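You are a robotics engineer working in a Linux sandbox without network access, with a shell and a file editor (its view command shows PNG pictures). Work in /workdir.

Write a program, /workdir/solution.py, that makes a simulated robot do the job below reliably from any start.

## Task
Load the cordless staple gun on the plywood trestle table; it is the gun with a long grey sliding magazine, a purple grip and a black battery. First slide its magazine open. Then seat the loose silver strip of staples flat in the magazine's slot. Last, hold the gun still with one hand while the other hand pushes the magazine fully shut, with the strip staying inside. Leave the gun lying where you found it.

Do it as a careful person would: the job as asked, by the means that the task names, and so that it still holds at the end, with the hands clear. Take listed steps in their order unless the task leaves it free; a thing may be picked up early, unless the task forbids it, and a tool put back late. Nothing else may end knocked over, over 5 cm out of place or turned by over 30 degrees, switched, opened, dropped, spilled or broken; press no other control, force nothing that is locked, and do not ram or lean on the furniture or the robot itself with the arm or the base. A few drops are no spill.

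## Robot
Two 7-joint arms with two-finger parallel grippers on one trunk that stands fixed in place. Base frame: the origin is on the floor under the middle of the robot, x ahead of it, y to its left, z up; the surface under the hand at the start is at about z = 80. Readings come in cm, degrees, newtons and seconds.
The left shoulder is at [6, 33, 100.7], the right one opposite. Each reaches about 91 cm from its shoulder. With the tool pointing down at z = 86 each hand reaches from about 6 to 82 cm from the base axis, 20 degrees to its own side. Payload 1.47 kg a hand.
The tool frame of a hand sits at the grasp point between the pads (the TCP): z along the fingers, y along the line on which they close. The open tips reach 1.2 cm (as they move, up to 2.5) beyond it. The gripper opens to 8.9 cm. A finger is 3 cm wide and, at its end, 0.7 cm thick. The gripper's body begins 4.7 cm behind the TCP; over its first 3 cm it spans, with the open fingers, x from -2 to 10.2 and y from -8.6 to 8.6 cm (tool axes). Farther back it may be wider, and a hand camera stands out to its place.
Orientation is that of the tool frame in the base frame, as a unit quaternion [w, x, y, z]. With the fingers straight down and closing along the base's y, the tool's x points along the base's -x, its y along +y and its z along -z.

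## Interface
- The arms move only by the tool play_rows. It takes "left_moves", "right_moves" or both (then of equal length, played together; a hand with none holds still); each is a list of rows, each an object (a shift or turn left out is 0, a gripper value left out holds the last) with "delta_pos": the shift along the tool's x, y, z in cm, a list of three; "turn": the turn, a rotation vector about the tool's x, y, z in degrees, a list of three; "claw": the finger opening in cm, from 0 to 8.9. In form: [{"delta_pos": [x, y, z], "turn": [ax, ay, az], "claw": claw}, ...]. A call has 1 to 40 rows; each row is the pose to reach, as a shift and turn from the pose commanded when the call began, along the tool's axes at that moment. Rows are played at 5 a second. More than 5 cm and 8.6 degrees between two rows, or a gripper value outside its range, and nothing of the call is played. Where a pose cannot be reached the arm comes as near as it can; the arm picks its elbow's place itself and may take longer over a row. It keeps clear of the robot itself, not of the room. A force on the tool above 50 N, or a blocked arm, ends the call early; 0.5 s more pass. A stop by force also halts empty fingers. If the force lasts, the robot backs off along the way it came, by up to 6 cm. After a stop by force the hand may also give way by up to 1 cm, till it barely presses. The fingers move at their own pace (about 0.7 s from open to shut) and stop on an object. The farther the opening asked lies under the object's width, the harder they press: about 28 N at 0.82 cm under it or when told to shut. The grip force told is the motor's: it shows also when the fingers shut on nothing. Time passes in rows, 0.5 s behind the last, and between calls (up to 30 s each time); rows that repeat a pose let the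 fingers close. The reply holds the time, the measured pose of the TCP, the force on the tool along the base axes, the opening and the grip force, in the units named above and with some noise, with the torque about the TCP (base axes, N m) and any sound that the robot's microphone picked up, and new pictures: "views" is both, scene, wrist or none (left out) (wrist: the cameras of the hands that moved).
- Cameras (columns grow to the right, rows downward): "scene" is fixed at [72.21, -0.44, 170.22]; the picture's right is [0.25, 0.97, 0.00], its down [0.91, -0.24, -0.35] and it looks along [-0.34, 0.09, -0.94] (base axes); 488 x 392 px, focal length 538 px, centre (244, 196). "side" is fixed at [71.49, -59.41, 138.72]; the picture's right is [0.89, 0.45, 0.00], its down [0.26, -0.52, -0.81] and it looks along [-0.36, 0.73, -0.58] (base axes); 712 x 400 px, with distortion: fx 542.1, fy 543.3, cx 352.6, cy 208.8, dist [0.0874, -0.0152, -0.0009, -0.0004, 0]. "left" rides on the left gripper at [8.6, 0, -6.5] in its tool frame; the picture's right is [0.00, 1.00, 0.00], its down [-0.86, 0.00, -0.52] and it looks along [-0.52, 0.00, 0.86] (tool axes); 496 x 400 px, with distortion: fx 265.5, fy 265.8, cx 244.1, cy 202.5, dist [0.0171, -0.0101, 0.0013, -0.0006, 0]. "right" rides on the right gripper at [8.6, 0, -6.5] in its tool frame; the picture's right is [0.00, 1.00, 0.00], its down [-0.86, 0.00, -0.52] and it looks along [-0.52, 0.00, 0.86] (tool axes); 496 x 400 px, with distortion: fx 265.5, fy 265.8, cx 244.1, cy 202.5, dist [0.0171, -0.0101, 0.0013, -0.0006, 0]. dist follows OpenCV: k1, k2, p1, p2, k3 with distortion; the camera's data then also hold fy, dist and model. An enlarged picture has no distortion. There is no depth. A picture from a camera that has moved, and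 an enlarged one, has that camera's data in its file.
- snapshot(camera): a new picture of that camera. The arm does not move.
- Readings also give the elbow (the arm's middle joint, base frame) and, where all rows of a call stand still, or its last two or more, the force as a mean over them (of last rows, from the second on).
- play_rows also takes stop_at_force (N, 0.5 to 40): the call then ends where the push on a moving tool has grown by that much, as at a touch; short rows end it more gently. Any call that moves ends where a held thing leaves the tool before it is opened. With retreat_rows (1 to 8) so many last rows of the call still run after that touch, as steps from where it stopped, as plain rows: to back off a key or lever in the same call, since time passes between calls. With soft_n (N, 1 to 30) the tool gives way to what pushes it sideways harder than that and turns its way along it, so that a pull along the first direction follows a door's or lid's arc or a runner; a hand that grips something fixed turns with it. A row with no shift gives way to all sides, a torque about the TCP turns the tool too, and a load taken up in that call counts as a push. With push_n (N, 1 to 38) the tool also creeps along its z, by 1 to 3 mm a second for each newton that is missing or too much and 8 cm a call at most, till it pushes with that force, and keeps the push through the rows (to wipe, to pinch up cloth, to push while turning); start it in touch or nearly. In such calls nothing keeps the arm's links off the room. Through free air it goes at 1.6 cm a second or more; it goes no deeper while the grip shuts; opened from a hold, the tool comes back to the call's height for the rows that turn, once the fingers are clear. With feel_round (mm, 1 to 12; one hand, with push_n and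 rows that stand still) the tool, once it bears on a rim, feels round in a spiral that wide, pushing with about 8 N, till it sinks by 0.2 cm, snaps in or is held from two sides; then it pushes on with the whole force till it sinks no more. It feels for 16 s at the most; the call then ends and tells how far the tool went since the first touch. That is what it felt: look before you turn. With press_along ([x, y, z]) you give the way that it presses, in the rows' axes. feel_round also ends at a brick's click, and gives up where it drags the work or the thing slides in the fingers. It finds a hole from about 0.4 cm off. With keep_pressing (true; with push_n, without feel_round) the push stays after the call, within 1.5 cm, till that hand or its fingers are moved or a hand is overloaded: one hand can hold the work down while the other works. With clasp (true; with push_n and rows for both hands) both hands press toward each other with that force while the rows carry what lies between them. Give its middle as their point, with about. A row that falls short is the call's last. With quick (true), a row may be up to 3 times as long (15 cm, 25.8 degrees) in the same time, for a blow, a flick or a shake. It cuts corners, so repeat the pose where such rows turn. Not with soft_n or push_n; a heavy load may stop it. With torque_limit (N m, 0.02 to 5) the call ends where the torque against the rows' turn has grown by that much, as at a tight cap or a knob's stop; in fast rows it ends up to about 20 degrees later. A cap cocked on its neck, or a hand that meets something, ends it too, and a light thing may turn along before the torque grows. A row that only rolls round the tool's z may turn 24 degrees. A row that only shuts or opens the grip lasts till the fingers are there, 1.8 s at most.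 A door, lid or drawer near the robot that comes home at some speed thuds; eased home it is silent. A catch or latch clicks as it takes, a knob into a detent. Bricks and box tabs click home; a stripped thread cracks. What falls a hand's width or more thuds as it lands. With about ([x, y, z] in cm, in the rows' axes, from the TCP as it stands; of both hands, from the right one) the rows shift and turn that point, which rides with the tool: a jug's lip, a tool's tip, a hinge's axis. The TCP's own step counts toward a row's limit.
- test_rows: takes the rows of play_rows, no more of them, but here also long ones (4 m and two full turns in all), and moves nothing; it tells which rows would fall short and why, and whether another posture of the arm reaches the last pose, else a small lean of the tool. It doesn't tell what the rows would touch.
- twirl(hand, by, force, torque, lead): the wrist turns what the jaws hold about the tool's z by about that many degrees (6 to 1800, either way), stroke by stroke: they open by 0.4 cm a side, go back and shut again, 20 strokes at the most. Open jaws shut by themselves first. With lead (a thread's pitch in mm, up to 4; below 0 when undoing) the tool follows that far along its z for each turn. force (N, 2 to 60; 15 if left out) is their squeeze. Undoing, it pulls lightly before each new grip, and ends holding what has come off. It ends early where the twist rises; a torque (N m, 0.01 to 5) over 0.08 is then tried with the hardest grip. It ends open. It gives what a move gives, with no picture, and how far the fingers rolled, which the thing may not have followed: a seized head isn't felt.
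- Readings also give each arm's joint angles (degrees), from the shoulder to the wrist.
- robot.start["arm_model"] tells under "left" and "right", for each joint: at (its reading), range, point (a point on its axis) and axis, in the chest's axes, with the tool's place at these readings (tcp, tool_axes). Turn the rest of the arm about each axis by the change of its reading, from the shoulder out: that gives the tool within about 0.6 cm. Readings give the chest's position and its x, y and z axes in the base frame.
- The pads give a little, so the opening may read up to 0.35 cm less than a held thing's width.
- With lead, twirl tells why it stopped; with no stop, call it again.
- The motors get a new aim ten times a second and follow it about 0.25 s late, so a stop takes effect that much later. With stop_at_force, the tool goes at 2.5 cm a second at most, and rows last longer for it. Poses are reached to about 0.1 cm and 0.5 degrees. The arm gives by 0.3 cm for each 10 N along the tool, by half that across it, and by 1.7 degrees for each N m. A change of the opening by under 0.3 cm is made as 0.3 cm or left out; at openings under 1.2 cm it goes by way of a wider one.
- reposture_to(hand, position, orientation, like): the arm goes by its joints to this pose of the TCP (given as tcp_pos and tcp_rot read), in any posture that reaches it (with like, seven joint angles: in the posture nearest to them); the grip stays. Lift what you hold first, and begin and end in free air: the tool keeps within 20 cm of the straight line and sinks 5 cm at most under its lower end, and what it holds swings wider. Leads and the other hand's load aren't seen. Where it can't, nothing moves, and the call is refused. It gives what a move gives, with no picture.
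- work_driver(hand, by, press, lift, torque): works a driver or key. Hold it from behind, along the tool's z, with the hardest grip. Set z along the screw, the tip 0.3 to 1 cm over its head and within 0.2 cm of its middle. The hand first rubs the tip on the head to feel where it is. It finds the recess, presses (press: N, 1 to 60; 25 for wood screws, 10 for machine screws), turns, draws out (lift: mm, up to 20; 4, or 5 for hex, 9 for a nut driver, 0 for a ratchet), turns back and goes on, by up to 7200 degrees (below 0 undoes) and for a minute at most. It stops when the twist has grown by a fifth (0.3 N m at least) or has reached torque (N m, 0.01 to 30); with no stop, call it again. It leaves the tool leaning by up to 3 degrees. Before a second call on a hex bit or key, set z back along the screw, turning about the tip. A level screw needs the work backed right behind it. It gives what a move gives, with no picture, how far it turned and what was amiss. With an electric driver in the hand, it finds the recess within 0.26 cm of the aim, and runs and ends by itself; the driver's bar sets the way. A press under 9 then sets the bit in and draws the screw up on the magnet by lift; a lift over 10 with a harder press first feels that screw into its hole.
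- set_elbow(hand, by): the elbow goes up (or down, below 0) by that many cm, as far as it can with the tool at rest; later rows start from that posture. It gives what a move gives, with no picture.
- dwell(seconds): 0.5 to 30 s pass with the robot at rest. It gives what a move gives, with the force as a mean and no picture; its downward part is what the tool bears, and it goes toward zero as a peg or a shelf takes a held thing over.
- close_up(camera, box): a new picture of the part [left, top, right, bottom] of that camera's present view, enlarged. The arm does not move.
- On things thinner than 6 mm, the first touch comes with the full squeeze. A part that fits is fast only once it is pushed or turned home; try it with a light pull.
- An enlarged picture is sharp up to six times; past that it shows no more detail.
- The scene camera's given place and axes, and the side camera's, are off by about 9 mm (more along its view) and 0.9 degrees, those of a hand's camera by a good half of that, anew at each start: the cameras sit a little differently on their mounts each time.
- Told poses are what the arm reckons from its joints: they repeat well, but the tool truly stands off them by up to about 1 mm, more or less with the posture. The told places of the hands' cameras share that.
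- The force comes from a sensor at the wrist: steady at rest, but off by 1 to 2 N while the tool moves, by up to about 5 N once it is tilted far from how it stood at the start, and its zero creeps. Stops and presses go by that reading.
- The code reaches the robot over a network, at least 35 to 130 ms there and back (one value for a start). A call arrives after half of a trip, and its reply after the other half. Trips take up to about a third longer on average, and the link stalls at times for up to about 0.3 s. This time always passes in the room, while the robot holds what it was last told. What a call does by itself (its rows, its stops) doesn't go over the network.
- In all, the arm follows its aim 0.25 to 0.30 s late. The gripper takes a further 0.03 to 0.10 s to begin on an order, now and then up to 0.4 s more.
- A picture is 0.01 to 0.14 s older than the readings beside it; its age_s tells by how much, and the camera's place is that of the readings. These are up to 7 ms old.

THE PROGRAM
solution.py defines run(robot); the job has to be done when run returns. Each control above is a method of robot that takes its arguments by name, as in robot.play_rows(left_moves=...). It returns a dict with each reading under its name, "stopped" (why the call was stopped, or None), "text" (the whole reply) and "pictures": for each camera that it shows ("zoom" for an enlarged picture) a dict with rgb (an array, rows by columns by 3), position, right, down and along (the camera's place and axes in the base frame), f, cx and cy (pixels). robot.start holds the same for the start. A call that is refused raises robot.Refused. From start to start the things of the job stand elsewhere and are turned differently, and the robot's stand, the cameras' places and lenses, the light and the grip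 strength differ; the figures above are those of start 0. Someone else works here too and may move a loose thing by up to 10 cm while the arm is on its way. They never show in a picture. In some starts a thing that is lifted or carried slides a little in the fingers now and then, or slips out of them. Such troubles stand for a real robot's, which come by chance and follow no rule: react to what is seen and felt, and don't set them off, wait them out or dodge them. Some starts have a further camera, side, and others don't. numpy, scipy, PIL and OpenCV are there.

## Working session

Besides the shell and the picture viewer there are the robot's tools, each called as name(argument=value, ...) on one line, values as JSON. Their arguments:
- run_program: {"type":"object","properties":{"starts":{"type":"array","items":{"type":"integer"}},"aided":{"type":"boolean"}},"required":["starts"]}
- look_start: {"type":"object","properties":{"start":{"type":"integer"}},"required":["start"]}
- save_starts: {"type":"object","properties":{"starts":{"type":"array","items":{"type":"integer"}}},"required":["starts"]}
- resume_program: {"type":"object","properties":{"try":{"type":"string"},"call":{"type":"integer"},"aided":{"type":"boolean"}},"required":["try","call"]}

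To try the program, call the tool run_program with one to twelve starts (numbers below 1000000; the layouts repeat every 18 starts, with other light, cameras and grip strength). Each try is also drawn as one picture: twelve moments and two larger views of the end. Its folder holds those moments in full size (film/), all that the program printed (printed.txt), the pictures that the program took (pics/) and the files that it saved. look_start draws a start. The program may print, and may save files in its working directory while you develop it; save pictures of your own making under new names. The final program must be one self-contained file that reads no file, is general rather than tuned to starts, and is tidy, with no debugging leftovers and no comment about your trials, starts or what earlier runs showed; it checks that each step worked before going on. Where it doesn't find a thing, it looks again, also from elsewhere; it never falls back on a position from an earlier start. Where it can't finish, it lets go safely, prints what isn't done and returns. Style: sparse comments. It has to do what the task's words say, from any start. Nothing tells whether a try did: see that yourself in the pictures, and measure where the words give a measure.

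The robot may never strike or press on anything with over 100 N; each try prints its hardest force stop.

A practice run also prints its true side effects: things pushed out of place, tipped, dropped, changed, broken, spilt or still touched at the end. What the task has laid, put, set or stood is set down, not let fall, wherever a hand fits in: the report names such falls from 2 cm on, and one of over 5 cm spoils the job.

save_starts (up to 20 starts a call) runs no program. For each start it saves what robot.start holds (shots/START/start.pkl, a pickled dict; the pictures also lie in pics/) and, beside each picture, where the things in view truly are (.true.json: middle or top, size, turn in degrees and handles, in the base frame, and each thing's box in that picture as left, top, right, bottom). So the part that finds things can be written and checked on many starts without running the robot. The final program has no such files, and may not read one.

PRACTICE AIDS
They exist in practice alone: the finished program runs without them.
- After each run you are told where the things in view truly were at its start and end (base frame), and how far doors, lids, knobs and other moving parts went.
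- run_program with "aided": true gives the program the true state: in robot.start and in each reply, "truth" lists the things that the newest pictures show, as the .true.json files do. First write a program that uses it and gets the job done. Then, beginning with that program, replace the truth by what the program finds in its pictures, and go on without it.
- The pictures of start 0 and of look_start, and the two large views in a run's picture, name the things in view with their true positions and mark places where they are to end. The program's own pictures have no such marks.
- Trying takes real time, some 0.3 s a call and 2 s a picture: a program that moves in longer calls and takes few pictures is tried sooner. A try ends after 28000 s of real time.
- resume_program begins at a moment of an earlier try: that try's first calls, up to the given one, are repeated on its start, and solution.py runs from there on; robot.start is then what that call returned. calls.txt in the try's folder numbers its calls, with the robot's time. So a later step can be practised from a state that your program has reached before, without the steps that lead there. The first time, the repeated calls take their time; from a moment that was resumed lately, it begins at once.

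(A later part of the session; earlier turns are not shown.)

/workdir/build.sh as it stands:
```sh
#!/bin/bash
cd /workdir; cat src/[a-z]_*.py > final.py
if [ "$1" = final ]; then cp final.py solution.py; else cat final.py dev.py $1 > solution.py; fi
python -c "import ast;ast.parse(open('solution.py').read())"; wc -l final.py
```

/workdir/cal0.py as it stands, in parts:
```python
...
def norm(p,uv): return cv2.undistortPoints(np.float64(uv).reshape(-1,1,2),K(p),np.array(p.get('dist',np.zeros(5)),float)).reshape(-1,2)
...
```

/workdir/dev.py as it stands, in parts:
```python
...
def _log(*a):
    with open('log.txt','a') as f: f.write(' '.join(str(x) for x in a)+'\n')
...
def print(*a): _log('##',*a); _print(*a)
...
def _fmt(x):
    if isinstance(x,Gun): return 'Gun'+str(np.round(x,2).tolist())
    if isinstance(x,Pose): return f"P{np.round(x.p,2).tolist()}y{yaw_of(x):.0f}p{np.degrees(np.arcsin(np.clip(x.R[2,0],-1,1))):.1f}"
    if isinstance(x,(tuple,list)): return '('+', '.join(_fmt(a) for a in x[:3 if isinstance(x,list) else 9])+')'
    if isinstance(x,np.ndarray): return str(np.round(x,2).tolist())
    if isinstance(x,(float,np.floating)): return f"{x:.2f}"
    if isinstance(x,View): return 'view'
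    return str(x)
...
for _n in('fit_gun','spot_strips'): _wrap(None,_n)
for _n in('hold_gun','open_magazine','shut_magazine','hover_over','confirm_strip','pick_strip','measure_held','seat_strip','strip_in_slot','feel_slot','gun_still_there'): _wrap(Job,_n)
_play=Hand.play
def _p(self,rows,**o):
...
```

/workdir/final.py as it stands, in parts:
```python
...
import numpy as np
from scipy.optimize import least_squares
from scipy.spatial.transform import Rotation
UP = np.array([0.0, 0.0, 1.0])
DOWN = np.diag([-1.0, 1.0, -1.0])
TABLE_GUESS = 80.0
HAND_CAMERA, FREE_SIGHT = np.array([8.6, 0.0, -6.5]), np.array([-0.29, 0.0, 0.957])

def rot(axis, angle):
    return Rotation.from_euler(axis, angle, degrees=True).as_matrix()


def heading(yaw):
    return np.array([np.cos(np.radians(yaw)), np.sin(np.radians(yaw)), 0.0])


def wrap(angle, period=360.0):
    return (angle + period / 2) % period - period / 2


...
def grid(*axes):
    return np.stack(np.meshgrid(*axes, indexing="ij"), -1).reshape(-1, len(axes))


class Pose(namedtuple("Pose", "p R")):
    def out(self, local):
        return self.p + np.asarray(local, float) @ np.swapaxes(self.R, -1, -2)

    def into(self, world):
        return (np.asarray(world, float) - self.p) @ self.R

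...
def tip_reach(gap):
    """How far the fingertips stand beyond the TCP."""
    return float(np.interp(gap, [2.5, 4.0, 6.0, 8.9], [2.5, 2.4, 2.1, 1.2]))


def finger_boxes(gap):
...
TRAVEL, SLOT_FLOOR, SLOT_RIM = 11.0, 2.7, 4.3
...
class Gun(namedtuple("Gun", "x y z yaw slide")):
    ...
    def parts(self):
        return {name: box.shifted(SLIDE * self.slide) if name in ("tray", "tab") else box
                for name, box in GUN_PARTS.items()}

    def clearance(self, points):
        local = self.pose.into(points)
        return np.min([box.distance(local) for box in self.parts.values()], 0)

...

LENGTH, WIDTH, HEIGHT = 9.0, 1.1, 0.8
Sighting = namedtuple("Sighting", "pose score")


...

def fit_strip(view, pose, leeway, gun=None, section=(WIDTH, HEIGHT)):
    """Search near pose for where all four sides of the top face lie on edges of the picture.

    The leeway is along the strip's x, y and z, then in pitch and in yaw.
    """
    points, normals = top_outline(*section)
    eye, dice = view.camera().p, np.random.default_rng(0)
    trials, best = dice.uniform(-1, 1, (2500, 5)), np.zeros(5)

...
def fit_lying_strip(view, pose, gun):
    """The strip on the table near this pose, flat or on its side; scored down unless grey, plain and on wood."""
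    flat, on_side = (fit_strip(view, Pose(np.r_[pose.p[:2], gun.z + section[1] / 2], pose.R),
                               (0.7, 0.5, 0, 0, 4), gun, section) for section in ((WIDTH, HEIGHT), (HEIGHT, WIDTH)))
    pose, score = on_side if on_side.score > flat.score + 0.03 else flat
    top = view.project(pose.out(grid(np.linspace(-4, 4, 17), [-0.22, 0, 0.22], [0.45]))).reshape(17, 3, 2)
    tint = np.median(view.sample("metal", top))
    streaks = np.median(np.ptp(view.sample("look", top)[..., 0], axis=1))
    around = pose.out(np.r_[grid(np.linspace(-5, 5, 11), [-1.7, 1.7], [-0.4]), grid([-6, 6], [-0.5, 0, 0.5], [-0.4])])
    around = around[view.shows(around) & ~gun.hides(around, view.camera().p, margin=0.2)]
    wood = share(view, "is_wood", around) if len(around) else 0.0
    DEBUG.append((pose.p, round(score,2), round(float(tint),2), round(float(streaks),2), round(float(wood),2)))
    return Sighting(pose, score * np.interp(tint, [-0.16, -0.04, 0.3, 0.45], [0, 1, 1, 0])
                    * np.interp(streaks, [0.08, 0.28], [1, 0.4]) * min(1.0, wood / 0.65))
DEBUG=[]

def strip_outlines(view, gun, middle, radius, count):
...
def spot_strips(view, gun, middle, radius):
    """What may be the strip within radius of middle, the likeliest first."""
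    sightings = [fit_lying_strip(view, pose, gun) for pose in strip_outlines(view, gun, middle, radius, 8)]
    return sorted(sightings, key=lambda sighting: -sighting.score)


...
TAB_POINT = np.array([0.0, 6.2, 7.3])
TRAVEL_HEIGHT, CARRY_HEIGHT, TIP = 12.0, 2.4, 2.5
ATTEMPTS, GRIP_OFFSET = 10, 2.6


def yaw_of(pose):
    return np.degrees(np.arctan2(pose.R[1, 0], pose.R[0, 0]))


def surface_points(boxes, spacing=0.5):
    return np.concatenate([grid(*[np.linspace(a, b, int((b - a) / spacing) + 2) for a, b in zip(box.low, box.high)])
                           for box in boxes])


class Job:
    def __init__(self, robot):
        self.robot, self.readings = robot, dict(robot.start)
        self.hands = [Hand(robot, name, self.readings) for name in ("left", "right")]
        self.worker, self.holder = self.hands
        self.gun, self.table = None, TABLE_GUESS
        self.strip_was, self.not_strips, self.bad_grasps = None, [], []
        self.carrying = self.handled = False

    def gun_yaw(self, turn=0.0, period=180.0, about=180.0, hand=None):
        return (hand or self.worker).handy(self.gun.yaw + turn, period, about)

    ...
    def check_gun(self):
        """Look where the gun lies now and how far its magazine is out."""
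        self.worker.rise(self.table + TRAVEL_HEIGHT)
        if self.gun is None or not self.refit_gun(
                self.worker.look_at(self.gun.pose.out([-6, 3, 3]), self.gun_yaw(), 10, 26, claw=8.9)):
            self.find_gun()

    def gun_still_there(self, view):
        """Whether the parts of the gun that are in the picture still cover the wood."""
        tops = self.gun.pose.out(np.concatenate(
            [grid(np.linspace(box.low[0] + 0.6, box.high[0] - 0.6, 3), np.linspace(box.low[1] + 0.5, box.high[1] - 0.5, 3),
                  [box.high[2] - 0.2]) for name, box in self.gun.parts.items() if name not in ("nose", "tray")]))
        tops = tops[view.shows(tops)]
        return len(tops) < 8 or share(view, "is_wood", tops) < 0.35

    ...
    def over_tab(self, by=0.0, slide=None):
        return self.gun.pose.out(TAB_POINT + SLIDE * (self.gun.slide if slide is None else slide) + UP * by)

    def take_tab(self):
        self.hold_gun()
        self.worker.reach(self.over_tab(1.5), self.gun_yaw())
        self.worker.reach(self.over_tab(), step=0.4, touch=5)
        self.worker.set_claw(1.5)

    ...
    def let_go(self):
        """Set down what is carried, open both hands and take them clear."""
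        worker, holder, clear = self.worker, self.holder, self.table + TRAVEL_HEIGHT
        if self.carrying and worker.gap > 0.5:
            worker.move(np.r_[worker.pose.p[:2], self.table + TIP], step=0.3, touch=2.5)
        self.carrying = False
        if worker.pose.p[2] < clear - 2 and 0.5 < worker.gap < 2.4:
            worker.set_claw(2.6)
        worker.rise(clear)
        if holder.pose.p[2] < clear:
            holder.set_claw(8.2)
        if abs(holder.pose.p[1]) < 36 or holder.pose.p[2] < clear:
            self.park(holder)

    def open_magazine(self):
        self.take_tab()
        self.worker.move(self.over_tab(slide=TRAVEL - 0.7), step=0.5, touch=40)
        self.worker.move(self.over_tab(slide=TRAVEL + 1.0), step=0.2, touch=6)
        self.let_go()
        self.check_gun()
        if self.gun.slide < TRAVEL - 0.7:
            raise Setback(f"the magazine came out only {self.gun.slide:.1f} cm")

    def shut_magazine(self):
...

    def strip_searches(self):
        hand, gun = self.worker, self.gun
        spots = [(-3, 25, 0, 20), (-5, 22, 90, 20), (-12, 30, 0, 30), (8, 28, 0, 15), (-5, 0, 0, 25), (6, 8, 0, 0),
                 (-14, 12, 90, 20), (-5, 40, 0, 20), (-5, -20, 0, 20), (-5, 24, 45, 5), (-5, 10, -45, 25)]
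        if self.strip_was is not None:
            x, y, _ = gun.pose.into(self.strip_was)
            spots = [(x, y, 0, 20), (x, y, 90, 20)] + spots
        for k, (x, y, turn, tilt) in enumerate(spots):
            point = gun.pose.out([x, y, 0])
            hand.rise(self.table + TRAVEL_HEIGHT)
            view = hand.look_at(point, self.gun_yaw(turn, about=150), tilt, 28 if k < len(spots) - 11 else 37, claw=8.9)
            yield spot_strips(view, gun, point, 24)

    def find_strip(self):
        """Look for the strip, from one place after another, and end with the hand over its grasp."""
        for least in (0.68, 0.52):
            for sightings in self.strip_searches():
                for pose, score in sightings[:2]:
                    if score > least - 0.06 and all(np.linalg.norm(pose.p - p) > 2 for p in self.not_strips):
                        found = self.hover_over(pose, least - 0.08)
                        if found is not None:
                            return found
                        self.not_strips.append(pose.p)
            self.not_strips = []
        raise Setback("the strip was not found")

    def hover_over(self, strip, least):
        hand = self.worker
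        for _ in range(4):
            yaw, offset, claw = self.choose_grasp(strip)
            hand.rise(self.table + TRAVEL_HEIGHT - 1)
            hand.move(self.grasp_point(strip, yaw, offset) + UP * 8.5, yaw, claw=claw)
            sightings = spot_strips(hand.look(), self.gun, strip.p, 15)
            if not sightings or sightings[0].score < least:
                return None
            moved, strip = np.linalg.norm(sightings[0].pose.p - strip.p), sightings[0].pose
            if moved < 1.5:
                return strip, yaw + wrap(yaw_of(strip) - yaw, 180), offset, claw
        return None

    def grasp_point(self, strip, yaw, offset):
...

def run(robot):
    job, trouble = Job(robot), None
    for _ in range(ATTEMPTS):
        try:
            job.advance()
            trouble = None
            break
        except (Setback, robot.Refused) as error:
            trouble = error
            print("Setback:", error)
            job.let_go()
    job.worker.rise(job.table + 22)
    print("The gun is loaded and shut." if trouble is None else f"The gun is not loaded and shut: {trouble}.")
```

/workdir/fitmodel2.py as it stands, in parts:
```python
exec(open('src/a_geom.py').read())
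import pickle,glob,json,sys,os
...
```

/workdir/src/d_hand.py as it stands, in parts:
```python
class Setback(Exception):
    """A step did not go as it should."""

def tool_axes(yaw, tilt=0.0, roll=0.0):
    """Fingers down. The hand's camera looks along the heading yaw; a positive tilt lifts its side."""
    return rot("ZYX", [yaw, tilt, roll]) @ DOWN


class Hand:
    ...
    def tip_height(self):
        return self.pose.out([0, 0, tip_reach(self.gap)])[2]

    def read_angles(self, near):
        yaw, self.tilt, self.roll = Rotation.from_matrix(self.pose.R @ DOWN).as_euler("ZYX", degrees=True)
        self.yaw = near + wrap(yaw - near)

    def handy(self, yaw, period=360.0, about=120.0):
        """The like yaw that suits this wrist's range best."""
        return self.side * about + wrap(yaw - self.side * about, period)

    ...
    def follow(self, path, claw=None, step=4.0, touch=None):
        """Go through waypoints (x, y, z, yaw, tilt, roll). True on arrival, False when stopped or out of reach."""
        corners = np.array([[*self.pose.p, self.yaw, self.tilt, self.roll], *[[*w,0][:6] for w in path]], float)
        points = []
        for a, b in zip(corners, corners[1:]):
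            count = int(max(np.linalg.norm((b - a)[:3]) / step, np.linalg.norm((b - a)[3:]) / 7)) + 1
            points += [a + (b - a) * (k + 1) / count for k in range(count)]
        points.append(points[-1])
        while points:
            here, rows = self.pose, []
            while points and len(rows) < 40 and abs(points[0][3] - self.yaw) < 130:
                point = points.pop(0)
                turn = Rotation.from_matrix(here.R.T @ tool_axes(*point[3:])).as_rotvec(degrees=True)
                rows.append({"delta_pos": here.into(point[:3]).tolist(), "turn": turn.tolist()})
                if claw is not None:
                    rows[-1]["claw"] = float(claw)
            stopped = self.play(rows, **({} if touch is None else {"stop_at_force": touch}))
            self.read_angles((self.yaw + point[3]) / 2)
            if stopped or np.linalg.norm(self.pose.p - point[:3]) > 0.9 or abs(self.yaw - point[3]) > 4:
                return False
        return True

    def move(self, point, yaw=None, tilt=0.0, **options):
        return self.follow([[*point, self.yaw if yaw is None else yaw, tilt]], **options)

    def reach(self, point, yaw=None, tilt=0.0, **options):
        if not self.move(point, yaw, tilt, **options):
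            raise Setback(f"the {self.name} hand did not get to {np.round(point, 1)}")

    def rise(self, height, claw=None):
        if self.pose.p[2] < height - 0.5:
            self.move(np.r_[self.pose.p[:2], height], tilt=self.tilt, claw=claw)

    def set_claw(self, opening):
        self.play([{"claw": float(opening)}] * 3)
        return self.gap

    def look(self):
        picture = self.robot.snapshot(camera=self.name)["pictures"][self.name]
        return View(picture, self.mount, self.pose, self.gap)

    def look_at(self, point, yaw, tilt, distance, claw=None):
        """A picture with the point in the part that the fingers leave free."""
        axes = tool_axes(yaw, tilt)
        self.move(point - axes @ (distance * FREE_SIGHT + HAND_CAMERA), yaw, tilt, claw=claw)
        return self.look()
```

```bash
cd /workdir && cp -r src src_old1 && python - <<'EOF'
s=open('src/d_hand.py').read()
s=s.replace('''def tool_axes(yaw, tilt=0.0, roll=0.0):''','''def tool_axes(yaw, tilt=0.0):''').replace('rot("ZYX", [yaw, tilt, roll]) @ DOWN','rot("ZY", [yaw, tilt]) @ DOWN')
s=s.replace('yaw, self.tilt, self.roll =','yaw, self.tilt, _ =')
s=s.replace('(x, y, z, yaw, tilt, roll)','(x, y, z, yaw, tilt)').replace('self.yaw, self.tilt, self.roll], *[[*w,0][:6] for w in path]]','self.yaw, self.tilt], *path]')
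s=s.replace('''        return self.pose.out([0, 0, tip_reach(self.gap)])[2]''','''        return self.pose.out(grid([-FINGER_WIDTH / 2, FINGER_WIDTH / 2], [0], [tip_reach(self.gap)]))[:, 2].min()''')
s=s.replace('''        return self.follow([[*point, self.yaw if yaw is None else yaw, tilt]], **options)''','''        """Go straight to the point; without a yaw the hand keeps its angles."""
        return self.follow([[*point, *((self.yaw, self.tilt) if yaw is None else (yaw, tilt))]], **options)''')
s=s.replace("height], tilt=self.tilt, claw=claw)","height])").replace("def rise(self, height, claw=None):","def rise(self, height):")
open('src/d_hand.py','w').write(s)

s=open('src/a_geom.py').read()
s=s.replace('''HAND_CAMERA, FREE''','''FINGER_WIDTH, TIP = 3.0, 2.5
HAND_CAMERA, FREE''')
open('src/a_geom.py','w').write(s)

s=open('src/c_strip.py').read()
s=s.replace('''    DEBUG.append((pose.p, round(score,2), round(float(tint),2), round(float(streaks),2), round(float(wood),2)))
''','').replace("DEBUG=[]\n","\n")
s=s.replace('''LENGTH, WIDTH, HEIGHT = 9.0, 1.1, 0.8
''','''LENGTH, WIDTH, HEIGHT = 9.0, 1.1, 0.8
FLAT, ON_SIDE = (WIDTH, HEIGHT), (HEIGHT, WIDTH)
''').replace("section=(WIDTH, HEIGHT)","section=FLAT").replace("in ((WIDTH, HEIGHT), (HEIGHT, WIDTH)))","in (FLAT, ON_SIDE))")
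open('src/c_strip.py','w').write(s)

s=open('src/e_job.py').read()
s=s.replace('''TRAVEL_HEIGHT, CARRY_HEIGHT, TIP = 12.0, 2.4, 2.5
ATTEMPTS, GRIP_OFFSET = 10, 2.6
''','''BESIDE_SLOT = np.array([5.2, TRAVEL, 0.0])
TRAVEL_HEIGHT, CARRY_HEIGHT = 12.0, 2.4
ATTEMPTS = 14

# The fingers do not fit into the slot. They take the strip at a tilt, so that one end of it
# stands out below them and can be set on the slot's floor before they open.
PICK_TILT = 12.0
''')
s=s.replace('''        self.carrying = self.handled = False
''','''        self.carrying = self.covered = self.placed = self.flat = False
''')
s=s.replace('''        if self.carrying and worker.gap > 0.5:
            worker.move(np.r_[worker.pose.p[:2], self.table + TIP], step=0.3, touch=2.5)
        self.carrying = False
''','''        if self.carrying:
            worker.move(worker.pose.p + UP * (self.table - worker.tip_height), step=0.3, touch=2.5)
            self.carrying = False
''')
s=s.replace('''    def open_magazine(self):
        self.take_tab()
''','''    def open_magazine(self):
        if self.gun.slide > TRAVEL - 0.7:
            return
        self.take_tab()
''')
a=s.index("    def strip_searches(self):"); b=s.index("def run(robot):")
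s=s[:a]+'''    def strip_searches(self):
        hand, gun = self.worker, self.gun
        looks = [(gun.pose.out([x, y, 0]), turn, tilt, 37) for x, y, turn, tilt in
                 ((-3, 25, 0, 20), (-5, 22, 90, 20), (-12, 30, 0, 30), (8, 28, 0, 15), (-5, 0, 0, 25), (6, 8, 0, 0),
                  (-14, 12, 90, 20), (-5, 40, 0, 20), (-5, -20, 0, 20), (-5, 24, 45, 5), (-5, 10, -45, 25))]
        if self.strip_was is not None:
            looks = [(np.r_[self.strip_was[:2], gun.z], turn, 20, 28) for turn in (90, 0)] + looks
        for point, turn, tilt, distance in looks:
            hand.rise(self.table + TRAVEL_HEIGHT)
            view = hand.look_at(point, self.gun_yaw(turn, about=150), tilt, distance, claw=8.9)
            yield spot_strips(view, gun, point, 24)

    def find_strip(self):
        """Look for the strip, from one place after another, and end with the hand over its grasp."""
        for least in (0.68, 0.52):
            not_strips = []
            for sightings in self.strip_searches():
                for pose, score in sightings[:2]:
                    if score > least - 0.06 and all(np.linalg.norm(pose.p - p) > 2 for p in not_strips):
                        found = self.hover_over(pose, least - 0.08)
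                        if found is not None:
                            return found
                        not_strips.append(pose.p)
            if self.gun.slide > TRAVEL / 2:
                break
        self.covered = True
        raise Setback("the strip was not found")

    def hover_over(self, strip, least):
        """The strip as seen from over its grasp, with that grasp; None if it is not there."""
        hand = self.worker
        for _ in range(4):
            grasp = self.choose_grasp(strip)
            hand.rise(self.table + TRAVEL_HEIGHT - 1)
            hand.move(self.grasp_point(strip, grasp) + UP * 8.5, grasp.yaw, PICK_TILT, claw=grasp.claw)
            sightings = spot_strips(hand.look(), self.gun, strip.p, 15)
            if not sightings or sightings[0].score < least:
                return None
            moved, strip = np.linalg.norm(sightings[0].pose.p - strip.p), sightings[0].pose
            if moved < 1.5:
                return strip, self.choose_grasp(strip, grasp.yaw)
        return None

    def grasp_point(self, strip, grasp):
        """Where the TCP is when the tilted fingertips are down at the table."""
        tips = np.r_[strip.p[:2], self.table + FINGER_WIDTH / 2 * np.sin(np.radians(PICK_TILT))]
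        return tips + heading(grasp.yaw) * grasp.offset - tool_axes(grasp.yaw, PICK_TILT)[:, 2] * TIP

    def choose_grasp(self, strip, near=None):
        """As close to the strip's middle as leaves the fingers clear of the gun."""
        hand, options = self.worker, []
        first = hand.handy(yaw_of(strip), 180, 90)
        yaws = (first, first + 180 * hand.side) if near is None else (near + wrap(first - near, 180),)
        for claw in (3.0, 2.0):
            fingers = surface_points(finger_boxes(claw))
            for yaw, offset in grid(yaws, [0.2, 1.2, 2.4, 3.4, -1.2, -2.4, -3.4]):
                point = self.grasp_point(strip, Grasp(yaw, offset, claw, None))
                room = self.gun.clearance(Pose(point, tool_axes(yaw, PICK_TILT)).out(fingers)).min()
                cost = (3 * abs(offset) + (3 - claw) + abs(abs(yaw) - 110) / 90 + 10 * (abs(yaw) > 235)
                        + 40 * max(0.0, 0.5 - room)
                        + 12 * sum(np.linalg.norm(point - bad) < 0.8 for bad in self.bad_grasps))
                options.append((cost, Grasp(yaw, offset, claw, room)))
        return min(options)[1]

    def confirm_strip(self, strip):
        found, score = fit_lying_strip(self.worker.look(), strip, self.gun)
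        if score < 0.45:
            raise Setback("the strip is no longer where it was")
        return found

    def pick_strip(self):
        """Pinch the strip with the fingertips at the table. Returns its pose in the tool's frame."""
        hand = self.worker
        strip, grasp = self.find_strip()
        self.strip_was = strip.p
        if grasp.room < 0.15:
            self.covered = True
            raise Setback("there is no room for the fingers beside the strip")
        point = self.grasp_point(strip, grasp)
        hand.reach(point + UP * 6.5, grasp.yaw, PICK_TILT, claw=grasp.claw)
        if hand.move(point + UP * 2, step=0.5, touch=4):
            strip = self.confirm_strip(strip)
            grasp = grasp._replace(yaw=grasp.yaw + wrap(yaw_of(strip) - grasp.yaw, 180))
            point = self.grasp_point(strip, grasp)
            if (hand.move(point + UP * 1.2, grasp.yaw, PICK_TILT, step=0.5, touch=4)
                    and not hand.move(point - UP * 0.5, step=0.2, touch=3) and hand.tip_height < self.table + 0.35):
                self.table = hand.tip_height
        if hand.tip_height > self.table + 0.35:
            self.bad_grasps.append(point)
            raise Setback("the fingers met something beside the strip")
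        hand.move(self.grasp_point(strip, grasp) + UP * 0.05)
        strip = self.confirm_strip(strip)
        gap = hand.set_claw(0)
        if not 0.6 < gap < 1.35:
            raise Setback("the fingers missed the strip")
        if gap < (WIDTH + HEIGHT) / 2:
            self.tip_over_on_table()
            raise Setback("the strip lay on its side")
        self.carrying = True
        return Pose(hand.pose.into(np.r_[strip.p[:2], self.table + HEIGHT / 2]) * [1, 0, 1], tool_axes(0, PICK_TILT).T)

    def stroke(self, start, front, length, claw):
        """Press the inner edge of the front finger on the top of a strip that stands on its side, and draw it."""
        hand = self.worker
        point = start - front * claw / 2 + UP * (TIP + WIDTH - 0.22)
        yaw = hand.yaw + wrap(np.degrees(np.arctan2(-front[0], front[1])) - hand.yaw, 180)
        hand.move(np.r_[hand.pose.p[:2], point[2] + 1.2])
        hand.reach(point + UP * 1.2, yaw, claw=claw)
        hand.move(point, step=0.25, touch=15)
        hand.move(point + front * length, step=0.2, touch=15)

    def tip_over_on_table(self):
        hand = self.worker
        hand.set_claw(1.6)
        start = np.r_[hand.pose.out([0, 0, TIP])[:2], self.table]
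        front = max((heading(hand.yaw + 90), heading(hand.yaw - 90)), key=lambda way: self.gun.clearance(start + way))
        self.stroke(start, front, 1.3, 1.6)

    def carry(self, path, **options):
        arrived = self.worker.follow(path, claw=0, **options)
        self.strip_was = self.worker.pose.p
        if self.worker.gap < 0.6:
            self.carrying = False
            raise Setback("the strip slipped out of the fingers")
        return arrived

    def route(self, held, goal):
        """A low way for the held strip to the goal (x, y, yaw), round the tab or else over the gun."""
        hand, gun = self.worker, self.gun
        load = np.r_[held.out(grid(np.linspace(-LENGTH / 2, LENGTH / 2, 13), [-WIDTH / 2, WIDTH / 2], [-HEIGHT / 2])),
                     surface_points(finger_boxes(WIDTH), 1.0)]
        base = self.table + CARRY_HEIGHT - (load @ tool_axes(0, PICK_TILT)[2]).min()
        start, lifts, routes = np.r_[hand.pose.p[:2], hand.yaw], np.arange(0, 4.6, 0.5), []
        lane_y = gun.parts["tab"].high[1] + LENGTH / 2 + 1.8
        lane_x = np.linspace(gun.pose.into(hand.pose.p)[0], BESIDE_SLOT[0], 6)
        lane = gun.pose.out(grid(lane_x, [lane_y], [0]))[:, :2]
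        for first in (start[:2], *lane[:4]):
            for last in (goal[:2], lane[-1]):
                corners = np.array([start, [*first, start[2]], [*last, goal[2]], goal])
                states = np.concatenate([np.linspace(a, b, int(np.max(np.abs(b - a) / [2, 2, 6.5])) + 2)[1:]
                                         for a, b in zip(corners, corners[1:])])
                needed = []
                for x, y, yaw in states:
                    points = Pose(np.array([x, y, base]), tool_axes(yaw, PICK_TILT)).out(load)
                    blocked = gun.clearance(points + lifts[:, None, None] * UP).min(1) < 0.8
                    needed.append(lifts[blocked].max(initial=-0.5) + 0.5)
                needed = maximum_filter1d(needed, 3, mode="nearest")
                path = np.c_[states[:, :2], base + needed, states[:, 2], np.full(len(states), PICK_TILT)]
                routes.append((np.sum(1 + 2 * needed), [[*start[:2], path[0, 2], start[2], PICK_TILT], *path]))
        return min(routes, key=lambda found: found[0])[1]

    def fetch_strip(self):
        """Bring the strip beside the place of the open slot. Returns its pose in the tool's frame."""
        held, yaw = self.pick_strip(), self.gun_yaw(90, about=100)
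        goal = self.gun.pose.out(BESIDE_SLOT) - tool_axes(yaw, PICK_TILT) @ held.p
        if not self.carry(self.route(held, np.r_[goal[:2], yaw]), step=3.0):
            raise Setback("the hand did not get beside the slot")
        return held

    def uncover_strip(self):
        """Run the magazine part of the way in, off the strip, and lay the strip out of its way."""
        if self.gun.slide > TRAVEL / 2:
            self.take_tab()
            self.worker.move(self.over_tab(slide=2.0), step=0.5, touch=25)
            self.let_go()
            self.check_gun()
        self.fetch_strip()
        self.let_go()
        self.covered = False

    def check_hold(self, held):
        """Where the strip sits in the fingers now; it may have slid."""
        hand = self.worker
        view = hand.look()
        if not self.gun_still_there(view):
            raise Setback("the gun is no longer where it was")
        found, score = fit_strip(view, Pose(hand.pose.out(held.p), hand.pose.R @ held.R), (0.8, 0.15, 0.7, 12, 1.2))
        level_at = hand.tilt + np.degrees(np.arcsin(found.R[2, 0]))
        held = Pose(hand.pose.into(found.p) * [1, 0, 1], tool_axes(0, level_at).T)
        if score < 0.6 or abs(level_at - PICK_TILT) > 7 or abs(held.p[0]) > 2:
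            raise Setback("the strip does not sit well in the fingers")
        return held

    def seat_strip(self, held):
        """Take the strip over the slot, set its low end on the slot's floor and let it lie down."""
        hand, gun = self.worker, self.gun
        yaw, depth = hand.yaw, SLOT_RIM - SLOT_FLOOR
        toe, tips = held.out([-LENGTH / 2, 0, -HEIGHT / 2]), grid([-FINGER_WIDTH / 2, FINGER_WIDTH / 2], [0], [TIP])
        tilt = min(np.arange(-20, 10, 0.5), key=lambda t: abs(((tips - toe) @ tool_axes(0, t)[2]).min() - depth - 0.2))
        floor = np.r_[gun.pose.out([0, gun.slide, 0])[:2], self.table + SLOT_FLOOR] - heading(yaw) * (LENGTH / 2 - 0.15)

        def toe_at(above, tilt):
            return np.r_[floor + UP * above - tool_axes(yaw, tilt) @ toe, yaw, tilt]

        over = toe_at(depth + 0.7, PICK_TILT)
        if not self.carry([[*hand.pose.p[:2], *over[2:]], over, toe_at(0.7, tilt)], step=1.5):
            raise Setback("the hand did not get over the slot")
        self.placed = True
        self.carry([toe_at(-0.5, tilt)], step=0.15, touch=2.5)
        hand.set_claw(2.2)
        self.carrying = False

    def strip_in_slot(self):
        """The strip's pose if a picture from over the slot shows it in there, else None."""
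        gun, sightings = self.gun, []
        self.worker.rise(self.table + TRAVEL_HEIGHT - 1)
        view = self.worker.look_at(gun.pose.out([0, gun.slide, SLOT_FLOOR]), self.gun_yaw(), 17, 17, claw=5)
        for section in (FLAT, ON_SIDE):
            middle = Pose(gun.pose.out([0, gun.slide, SLOT_FLOOR + section[1] / 2]), gun.pose.R @ rot("z", 90))
            sightings.append(fit_strip(view, middle, (0.8, 0.7, 0, 0, 7), section=section))
        pose, score = max(sightings, key=lambda sighting: sighting.score)
        return pose if score > 0.7 else None

    def feel_slot(self):
        """The height over the slot's floor at which the shut fingertips meet something."""
        hand, floor = self.worker, self.gun.pose.out([0, self.gun.slide, 0])
        floor[2] = self.table + SLOT_FLOOR + TIP
        hand.reach(floor + UP * 5, self.gun_yaw(90, about=100), claw=0)
        hand.move(floor + UP * 2.2, step=0.5, touch=2.5)
        hand.move(floor + UP * 0.3, step=0.1, touch=2)
        height = hand.pose.p[2] - floor[2]
        hand.rise(self.table + TRAVEL_HEIGHT - 1)
        return height

    def tip_over_in_slot(self, strip):
        """Draw a strip that stands on its side against the nearer wall, then tip it away from that wall."""
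        gun = self.gun
        across = gun.pose.into(strip.p)[0]
        front = gun.pose.R[:, 0] * -np.copysign(1, across)
        floor = np.r_[gun.pose.out([0, gun.slide, 0])[:2], self.table + SLOT_FLOOR]
        if abs(across) < 0.6:
            self.stroke(floor - front * (abs(across) + HEIGHT / 2), front, abs(across) - 0.75, 3.6)
        self.stroke(floor - front * 0.8, front, 1.0, 3.6)

    def advance(self):
        """Take the job as far as it goes from whatever state it is in."""
        self.check_gun()
        strip = self.strip_in_slot() if self.strip_was is not None else None
        if strip is None:
            self.flat = False
            if self.covered:
                self.uncover_strip()
            self.open_magazine()
            self.seat_strip(self.check_hold(self.fetch_strip()))
            self.check_gun()
            if (strip := self.strip_in_slot()) is None:
                raise Setback("the strip is not in the slot")
        if not self.flat:
            self.open_magazine()
            self.flat = self.feel_slot() < (WIDTH + HEIGHT) / 2 - 0.05
            if not self.flat:
                self.tip_over_in_slot(strip)
                raise Setback("the strip did not lie flat in the slot")
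        self.shut_magazine()
        if self.strip_in_slot() is None:
            raise Setback("the strip did not stay in the slot")


'''+s[b:]
s=s.replace("self.strip_was, self.not_strips, self.bad_grasps = None, [], []","self.strip_was, self.bad_grasps = None, []")
s=s.replace("self.carrying = self.covered = self.placed = self.flat","self.carrying = self.covered = self.flat").replace("        self.placed = True\n","")
s=s.replace('''PICK_TILT = 12.0
''','''PICK_TILT = 12.0
Grasp = namedtuple("Grasp", "yaw offset claw room")
''')
open('src/e_job.py','w').write(s)
s=open('src/a_geom.py').read()
s=s.replace("from scipy.optimize","from scipy.ndimage import maximum_filter1d\nfrom scipy.optimize")
open('src/a_geom.py','w').write(s)

s=open('dev.py').read()
s=s.replace("'measure_held',","'check_hold','fetch_strip','uncover_strip','tip_over_on_table','tip_over_in_slot',")
s=s.replace("_play=Hand.play","""_fs=fit_strip
def fit_strip(*a,**k):
    import inspect
    r=_fs(*a,**k); n=inspect.stack()[1].function
    if n in('check_hold','strip_in_slot'): _log('  fit',n,_fmt(r))
    return r
_cs=fit_lying_strip
def fit_lying_strip(*a,**k):
    import inspect
    r=_cs(*a,**k); n=inspect.stack()[1].function
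    if n=='confirm_strip': _log('  fit',n,_fmt(r))
    return r
_play=Hand.play""")
open('dev.py','w').write(s)
EOF
./build.sh; python -m pyflakes final.py 2>/dev/null | head; python - <<'EOF'
import sys; sys.path.insert(0,'/workdir')
from final import *
print(np.allclose(tool_axes(30,12), rot('z',30)@DOWN@rot('y',12)))
# strip level at tool tilt t ; with tool at tilt 12 what is its world slope?
for t in (12,17): print((tool_axes(90,12)@tool_axes(0,t).T)[2,0], np.sin(np.radians(t-12)))
held=Pose(tool_axes(0,12).T@(np.array([-0.2,0,0.4-1.5*np.sin(np.radians(12))])+tool_axes(0,12)[:,2]*2.5),tool_axes(0,12).T); print(held.p)
toe, tips = held.out([-LENGTH / 2, 0, -HEIGHT / 2]), grid([-1.5,1.5], [0], [TIP])
for t in range(-14,2,2): print(t, ((tips - toe) @ tool_axes(0, t)[2]).min().round(2), ((held.p-toe)@tool_axes(0,t)[2]-.4).round(2))
EOF
```

```text
965 final.py
True
1.6286754469350927e-17 0.0
0.08715574274765822 0.08715574274765817
[0.21395329 0.         2.45537578]
-14 1.98 1.93
-12 1.88 1.8
-10 1.79 1.66
-8 1.69 1.51
-6 1.59 1.37
-4 1.49 1.22
-2 1.39 1.08
0 1.28 0.93
```

run_program(starts=[3,4,6,13,14,16], aided=true)

```text
start 3: the program ran to its end; ended at 648 s after 376 calls; force stops 0; side effects: none; picture: runs/020_start3/film.png
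truly, at the start (base frame, cm): staple gun magazine middle [52.9, -5.7, 83.3], slid to 0.0 (shut 0.0, open 11.0); staple strip middle [33.7, 8.1, 80.4], turned 105.0 degrees; staple gun magazine top [52.9, -7.5, 82.5], turned 90.0 degrees; staple gun middle [47.2, -9.6, 82.6], turned -180.0 degrees; staple gun battery release catch middle [41.1, 4.4, 85.2], turned to -0.0 degrees (shut 0.0, open 10.0); seam roller wheel middle [40.0, 33.0, 81.9], turned to 0.0 degrees (shut 0.0, open 360.0); staple gun battery middle [41.1, 3.4, 82.6], turned -180.0 degrees; staple gun trigger middle [44.0, -12.0, 82.2], slid to -0.0 (shut 0.0, open 0.7); blistered cork panel middle [55.0, 45.0, 80.7], turned 90.0 degrees; stapler safety nose middle [56.3, -18.2, 82.6], slid to -0.0 (shut 0.0, open 0.8); seam roller middle [37.9, 46.3, 81.5], turned 90.0 degrees; blue underlay piece middle [67.0, -9.0, 81.9], turned 90.0 degrees; bare baseboard piece middle [72.9, 40.0, 80.6], turned 90.0 degrees; plywood subfloor panel middle [67.0, -9.0, 80.9], turned 90.0 degrees
truly, at the end (base frame, cm): staple gun magazine middle [52.3, 5.5, 83.3], slid to 11.0 (shut 0.0, open 11.0); staple strip middle [57.6, 3.9, 80.4], turned 91.0 degrees; staple gun magazine top [52.3, 3.7, 82.5], turned 92.0 degrees; staple gun middle [46.9, -9.6, 82.6], turned -178.0 degrees; staple gun battery release catch middle [40.5, 4.3, 85.2], turned to -0.0 degrees (shut 0.0, open 10.0); staple gun battery middle [40.5, 3.3, 82.6], turned -178.0 degrees; blue underlay piece middle [67.0, -9.0, 81.9], turned 90.0 degrees; plywood subfloor panel middle [67.0, -9.0, 80.9], turned 90.0 degrees; staple gun trigger middle [43.8, -12.0, 82.2], slid to -0.0 (shut 0.0, open 0.7); stapler safety nose middle [56.3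, -17.9, 82.6], slid to -0.0 (shut 0.0, open 0.8); damp pine board middle [83.0, -7.0, 80.9], turned 90.0 degrees; seam roller wheel middle [40.0, 33.0, 81.9], turned to 0.0 degrees (shut 0.0, open 360.0); bare baseboard piece middle [72.9, 40.0, 80.6], turned 90.0 degrees
truly, parts that move: staple gun magazine slides from 0 (shut) to 110 (open) mm: 0 at the start, 0 to 110 on the way, 110 at the end; staple gun battery release catch turns from 0 (shut) to 10 (open) degrees: -0 at the start, -0 to -0 on the way, -0 at the end; seam roller wheel turns from 0 (shut) to 360 (open) degrees: 0 at the start, 0 to 0 on the way, 0 at the end; staple gun trigger slides from 0 (shut) to 7 (open) mm: -0 at the start, -0 to -0 on the way, -0 at the end; stapler safety nose slides from 0 (shut) to 8 (open) mm: -0 at the start, -0 to -0 on the way, -0 at the end
Setback: the strip does not sit well in the fingers
Setback: the strip does not sit well in the fingers
Setback: the strip does not sit well in the fingers
Setback: the strip is no longer where it was
Setback: the strip was not found
Setback: the strip did not stay in the slot
Setback: the strip slipped out of the fingers
Setback: the strip does not sit well in the fingers
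Setback: the strip does not sit well in the fingers
Setback: the strip does not sit well in the fingers
Setback: the strip does not sit well in the fingers
Setback: the strip does not sit well in the fingers
Setback: the strip does not sit well in the fingers
Setback: the strip does not sit well in the fingers
The gun is not loaded and shut: the strip does not sit well in the fingers.

start 4: the program ran to its end; ended at 519 s after 324 calls; force stops 0; side effects: none; picture: runs/020_start4/film.png
truly, at the start (base frame, cm): staple gun magazine middle [47.9, -5.7, 83.3], slid to 0.0 (shut 0.0, open 11.0); staple strip middle [52.5, 18.8, 80.4], turned -78.0 degrees; staple gun magazine top [47.9, -7.5, 82.5], turned 90.0 degrees; staple gun middle [42.2, -9.6, 82.6], turned -180.0 degrees; staple gun battery release catch middle [36.1, 4.4, 85.2], turned to -0.0 degrees (shut 0.0, open 10.0); staple gun trigger middle [39.0, -12.0, 82.2], slid to -0.0 (shut 0.0, open 0.7); staple gun battery middle [36.1, 3.4, 82.6], turned -180.0 degrees; stapler safety nose middle [51.3, -18.2, 82.6], slid to -0.0 (shut 0.0, open 0.8); seam roller wheel middle [35.0, 33.0, 81.9], turned to 0.0 degrees (shut 0.0, open 360.0); blue underlay piece middle [62.0, -9.0, 81.9], turned 90.0 degrees; plywood subfloor panel middle [62.0, -9.0, 80.9], turned 90.0 degrees
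truly, at the end (base frame, cm): staple gun magazine middle [47.7, 5.4, 83.3], slid to 11.0 (shut 0.0, open 11.0); staple strip middle [52.9, 3.8, 80.4], turned -90.0 degrees; staple gun magazine top [47.7, 3.7, 82.5], turned 90.0 degrees; staple gun middle [42.1, -9.5, 82.6], turned -180.0 degrees; staple gun battery release catch middle [35.9, 4.5, 85.2], turned to -0.0 degrees (shut 0.0, open 10.0); staple gun battery middle [35.9, 3.5, 82.6], turned -180.0 degrees; blue underlay piece middle [62.0, -9.0, 81.9], turned 90.0 degrees; plywood subfloor panel middle [62.0, -9.0, 80.9], turned 90.0 degrees; staple gun trigger middle [38.9, -11.9, 82.2], slid to -0.0 (shut 0.0, open 0.7); stapler safety nose middle [51.2, -18.1, 82.6], slid to -0.0 (shut 0.0, open 0.8); damp pine board middle [78.0, -7.0, 80.9], turned 90.0 degrees; seam roller wheel middle [35.0, 33.0, 81.9], turned to 0.0 degrees (shut 0.0, open 360.0); bare baseboard piece middle [67.9, 40.0, 80.6], turned 90.0 degrees
truly, parts that move: staple gun magazine slides from 0 (shut) to 110 (open) mm: 0 at the start, 0 to 110 on the way, 110 at the end; staple gun battery release catch turns from 0 (shut) to 10 (open) degrees: -0 at the start, -0 to -0 on the way, -0 at the end; staple gun trigger slides from 0 (shut) to 7 (open) mm: -0 at the start, -0 to -0 on the way, -0 at the end; stapler safety nose slides from 0 (shut) to 8 (open) mm: -0 at the start, -0 to -0 on the way, -0 at the end; seam roller wheel turns from 0 (shut) to 360 (open) degrees: 0 at the start, 0 to 0 on the way, 0 at the end
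Setback: the strip does not sit well in the fingers
Setback: the strip is no longer where it was
Setback: the strip slipped out of the fingers
Setback: the strip does not sit well in the fingers
Setback: the strip does not sit well in the fingers
Setback: the strip does not sit well in the fingers
Setback: the strip does not sit well in the fingers
Setback: the strip does not sit well in the fingers
Setback: the strip does not sit well in the fingers
Setback: the strip does not sit well in the fingers
Setback: the strip does not sit well in the fingers
Setback: the strip does not sit well in the fingers
Setback: the strip does not sit well in the fingers
Setback: the strip does not sit well in the fingers
The gun is not loaded and shut: the strip does not sit well in the fingers.

start 6: the program ran to its end; ended at 204 s after 123 calls; force stops 0; side effects: none; picture: runs/020_start6/film.png
truly, at the start (base frame, cm): staple gun magazine middle [47.9, -15.7, 83.3], slid to 0.0 (shut 0.0, open 11.0); staple strip middle [29.8, 15.6, 80.4], turned -77.0 degrees; staple gun magazine top [47.9, -17.5, 82.5], turned 90.0 degrees; staple gun middle [42.1, -19.7, 82.6], turned 180.0 degrees; staple gun battery release catch middle [36.1, -5.6, 85.2], turned to -0.0 degrees (shut 0.0, open 10.0); staple gun trigger middle [39.0, -22.0, 82.2], slid to -0.0 (shut 0.0, open 0.7); staple gun battery middle [36.1, -6.6, 82.6], turned 180.0 degrees; stapler safety nose middle [51.2, -28.3, 82.6], slid to -0.0 (shut 0.0, open 0.8); seam roller wheel middle [35.0, 23.0, 81.9], turned to 0.0 degrees (shut 0.0, open 360.0); blue underlay piece middle [62.0, -19.0, 81.9], turned 90.0 degrees; plywood subfloor panel middle [62.0, -19.0, 80.9], turned 90.0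 degrees; blistered cork panel middle [50.0, 35.0, 80.7], turned 90.0 degrees; seam roller middle [32.9, 36.3, 81.5], turned 90.0 degrees
truly, at the end (base frame, cm): staple gun magazine middle [47.8, -15.9, 83.3], slid to 0.0 (shut 0.0, open 11.0); staple strip middle [47.8, -17.9, 83.1], turned -90.0 degrees; staple gun magazine top [47.8, -17.7, 82.5], turned 90.0 degrees; staple gun middle [42.1, -19.8, 82.6], turned -180.0 degrees; staple gun trigger middle [38.9, -22.2, 82.2], slid to -0.0 (shut 0.0, open 0.7); staple gun battery release catch middle [36.0, -5.8, 85.2], turned to -0.0 degrees (shut 0.0, open 10.0); staple gun battery middle [36.0, -6.8, 82.6], turned -180.0 degrees; stapler safety nose middle [51.2, -28.4, 82.6], slid to -0.0 (shut 0.0, open 0.8); blue underlay piece middle [62.0, -19.0, 81.9], turned 90.0 degrees; plywood subfloor panel middle [62.0, -19.0, 80.9], turned 90.0 degrees; damp pine board middle [78.0, -17.0, 80.9], turned 90.0 degrees
truly, parts that move: staple gun magazine slides from 0 (shut) to 110 (open) mm: 0 at the start, 0 to 110 on the way, 0 at the end; staple gun battery release catch turns from 0 (shut) to 10 (open) degrees: -0 at the start, -0 to -0 on the way, -0 at the end; staple gun trigger slides from 0 (shut) to 7 (open) mm: -0 at the start, -0 to -0 on the way, -0 at the end; stapler safety nose slides from 0 (shut) to 8 (open) mm: -0 at the start, -0 to -0 on the way, -0 at the end; seam roller wheel turns from 0 (shut) to 360 (open) degrees: 0 at the start, 0 to 0 on the way, 0 at the end
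Setback: the strip does not sit well in the fingers
Setback: the strip does not sit well in the fingers
The gun is loaded and shut.

start 13: the program ran to its end; ended at 322 s after 190 calls; force stops 0; side effects: none; picture: runs/020_start13/film.png
truly, at the start (base frame, cm): staple gun magazine middle [57.9, -5.7, 83.3], slid to 0.0 (shut 0.0, open 11.0); staple strip middle [61.3, 12.8, 80.4], turned -178.0 degrees; staple gun magazine top [57.9, -7.5, 82.5], turned 90.0 degrees; staple gun middle [52.1, -9.7, 82.6], turned 180.0 degrees; staple gun battery release catch middle [46.1, 4.4, 85.2], turned to -0.0 degrees (shut 0.0, open 10.0); staple gun trigger middle [49.0, -12.0, 82.2], slid to -0.0 (shut 0.0, open 0.7); staple gun battery middle [46.1, 3.4, 82.6], turned 180.0 degrees; seam roller wheel middle [45.0, 33.0, 81.9], turned to 0.0 degrees (shut 0.0, open 360.0); stapler safety nose middle [61.2, -18.3, 82.6], slid to -0.0 (shut 0.0, open 0.8); blue underlay piece middle [72.0, -9.0, 81.9], turned 90.0 degrees; plywood subfloor panel middle [72.0, -9.0, 80.9], turned 90.0 degrees; seam roller middle [42.9, 46.3, 81.5], turned 90.0 degrees; blistered cork panel middle [60.0, 45.0, 80.7], turned 90.0 degrees
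truly, at the end (base frame, cm): staple gun magazine middle [57.7, -5.8, 83.3], slid to 0.0 (shut 0.0, open 11.0); staple strip middle [57.7, -7.8, 83.1], turned -90.0 degrees; staple gun magazine top [57.8, -7.5, 82.5], turned 91.0 degrees; staple gun middle [52.0, -9.7, 82.6], turned -179.0 degrees; staple gun trigger middle [48.9, -12.1, 82.2], slid to -0.0 (shut 0.0, open 0.7); staple gun battery release catch middle [45.8, 4.3, 85.2], turned to -0.0 degrees (shut 0.0, open 10.0); staple gun battery middle [45.8, 3.3, 82.6], turned -179.0 degrees; stapler safety nose middle [61.2, -18.2, 82.6], slid to -0.0 (shut 0.0, open 0.8); blue underlay piece middle [72.0, -9.0, 81.9], turned 90.0 degrees; plywood subfloor panel middle [72.0, -9.0, 80.9], turned 90.0 degrees; damp pine board middle [88.0, -7.0, 80.9], turned 90.0 degrees
truly, parts that move: staple gun magazine slides from 0 (shut) to 110 (open) mm: 0 at the start, 0 to 110 on the way, 0 at the end; staple gun battery release catch turns from 0 (shut) to 10 (open) degrees: -0 at the start, -0 to -0 on the way, -0 at the end; staple gun trigger slides from 0 (shut) to 7 (open) mm: -0 at the start, -0 to -0 on the way, -0 at the end; seam roller wheel turns from 0 (shut) to 360 (open) degrees: 0 at the start, 0 to 0 on the way, 0 at the end; stapler safety nose slides from 0 (shut) to 8 (open) mm: -0 at the start, -0 to -0 on the way, -0 at the end
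Setback: the strip does not sit well in the fingers
Setback: the strip does not sit well in the fingers
Setback: the strip does not sit well in the fingers
Setback: the strip does not sit well in the fingers
Setback: the strip does not sit well in the fingers
The gun is loaded and shut.

start 14: the program ran to its end; ended at 142 s after 79 calls; force stops 0; side effects: none; picture: runs/020_start14/film.png
truly, at the start (base frame, cm): staple gun magazine middle [52.9, -5.7, 83.3], slid to 0.0 (shut 0.0, open 11.0); staple strip middle [54.1, 26.0, 80.4], turned -15.0 degrees; staple gun magazine top [52.9, -7.5, 82.5], turned 90.0 degrees; staple gun middle [47.2, -9.6, 82.6], turned -180.0 degrees; staple gun battery release catch middle [41.1, 4.4, 85.2], turned to -0.0 degrees (shut 0.0, open 10.0); seam roller wheel middle [40.0, 33.0, 81.9], turned to 0.0 degrees (shut 0.0, open 360.0); staple gun battery middle [41.1, 3.4, 82.6], turned -180.0 degrees; staple gun trigger middle [44.0, -12.0, 82.2], slid to -0.0 (shut 0.0, open 0.7); stapler safety nose middle [56.3, -18.2, 82.6], slid to -0.0 (shut 0.0, open 0.8); blistered cork panel middle [55.0, 45.0, 80.7], turned 90.0 degrees; seam roller middle [37.9, 46.3, 81.5], turned 90.0 degrees; blue underlay piece middle [67.0, -9.0, 81.9], turned 90.0 degrees; plywood subfloor panel middle [67.0, -9.0, 80.9], turned 90.0 degrees; bare baseboard piece middle [72.9, 40.0, 80.6], turned 90.0 degrees
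truly, at the end (base frame, cm): staple gun magazine middle [52.9, -5.8, 83.3], slid to 0.0 (shut 0.0, open 11.0); staple strip middle [52.9, -7.8, 83.1], turned -90.0 degrees; staple gun magazine top [52.9, -7.5, 82.5], turned 90.0 degrees; staple gun middle [47.2, -9.7, 82.6], turned -180.0 degrees; staple gun trigger middle [44.0, -12.0, 82.2], slid to -0.0 (shut 0.0, open 0.7); staple gun battery release catch middle [41.1, 4.4, 85.2], turned to -0.0 degrees (shut 0.0, open 10.0); staple gun battery middle [41.1, 3.4, 82.6], turned -180.0 degrees; stapler safety nose middle [56.3, -18.3, 82.6], slid to -0.0 (shut 0.0, open 0.8); blue underlay piece middle [67.0, -9.0, 81.9], turned 90.0 degrees; plywood subfloor panel middle [67.0, -9.0, 80.9], turned 90.0 degrees; damp pine board middle [83.0, -7.0, 80.9], turned 90.0 degrees
truly, parts that move: staple gun magazine slides from 0 (shut) to 110 (open) mm: 0 at the start, 0 to 110 on the way, 0 at the end; staple gun battery release catch turns from 0 (shut) to 10 (open) degrees: -0 at the start, -0 to -0 on the way, -0 at the end; seam roller wheel turns from 0 (shut) to 360 (open) degrees: 0 at the start, 0 to 0 on the way, 0 at the end; staple gun trigger slides from 0 (shut) to 7 (open) mm: -0 at the start, -0 to -0 on the way, -0 at the end; stapler safety nose slides from 0 (shut) to 8 (open) mm: -0 at the start, -0 to -0 on the way, -0 at the end
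The gun is loaded and shut.

start 16: the program ran to its end; ended at 173 s after 100 calls; force stops 0; side effects: none; picture: runs/020_start16/film.png
truly, at the start (base frame, cm): staple gun magazine middle [52.9, -10.7, 83.3], slid to 0.0 (shut 0.0, open 11.0); staple strip middle [47.9, 14.1, 80.4], turned -166.0 degrees; staple gun magazine top [52.9, -12.5, 82.5], turned 90.0 degrees; staple gun middle [47.2, -14.6, 82.6], turned -180.0 degrees; staple gun trigger middle [44.0, -17.0, 82.2], slid to -0.0 (shut 0.0, open 0.7); stapler safety nose middle [56.3, -23.2, 82.6], slid to -0.0 (shut 0.0, open 0.8); staple gun battery release catch middle [41.1, -0.6, 85.2], turned to -0.0 degrees (shut 0.0, open 10.0); staple gun battery middle [41.1, -1.6, 82.6], turned -180.0 degrees; seam roller wheel middle [40.0, 28.0, 81.9], turned to 0.0 degrees (shut 0.0, open 360.0); blue underlay piece middle [67.0, -14.0, 81.9], turned 90.0 degrees; plywood subfloor panel middle [67.0, -14.0, 80.9], turned 90.0 degrees; seam roller middle [37.9, 41.3, 81.5], turned 90.0 degrees; blistered cork panel middle [55.0, 40.0, 80.7], turned 90.0 degrees
truly, at the end (base frame, cm): staple gun magazine middle [52.7, -10.6, 83.3], slid to 0.0 (shut 0.0, open 11.0); staple strip middle [57.8, -1.3, 80.4], turned 91.0 degrees; staple gun magazine top [52.7, -12.3, 82.5], turned 91.0 degrees; staple gun middle [47.0, -14.6, 82.6], turned -179.0 degrees; staple gun trigger middle [43.9, -17.0, 82.2], slid to -0.0 (shut 0.0, open 0.7); staple gun battery release catch middle [40.7, -0.6, 85.2], turned to -0.0 degrees (shut 0.0, open 10.0); staple gun battery middle [40.7, -1.6, 82.6], turned -179.0 degrees; stapler safety nose middle [56.2, -23.0, 82.6], slid to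 -0.0 (shut 0.0, open 0.8); blue underlay piece middle [67.0, -14.0, 81.9], turned 90.0 degrees; plywood subfloor panel middle [67.0, -14.0, 80.9], turned 90.0 degrees; damp pine board middle [83.0, -12.0, 80.9], turned 90.0 degrees
truly, parts that move: staple gun magazine slides from 0 (shut) to 110 (open) mm: 0 at the start, 0 to 110 on the way, 0 at the end; staple gun trigger slides from 0 (shut) to 7 (open) mm: -0 at the start, -0 to -0 on the way, -0 at the end; stapler safety nose slides from 0 (shut) to 8 (open) mm: -0 at the start, -0 to -0 on the way, -0 at the end; staple gun battery release catch turns from 0 (shut) to 10 (open) degrees: -0 at the start, -0 to -0 on the way, -0 at the end; seam roller wheel turns from 0 (shut) to 360 (open) degrees: 0 at the start, 0 to 0 on the way, 0 at the end
Setback: the strip does not sit well in the fingers
Setback: the strip does not sit well in the fingers
The gun is loaded and shut.
```

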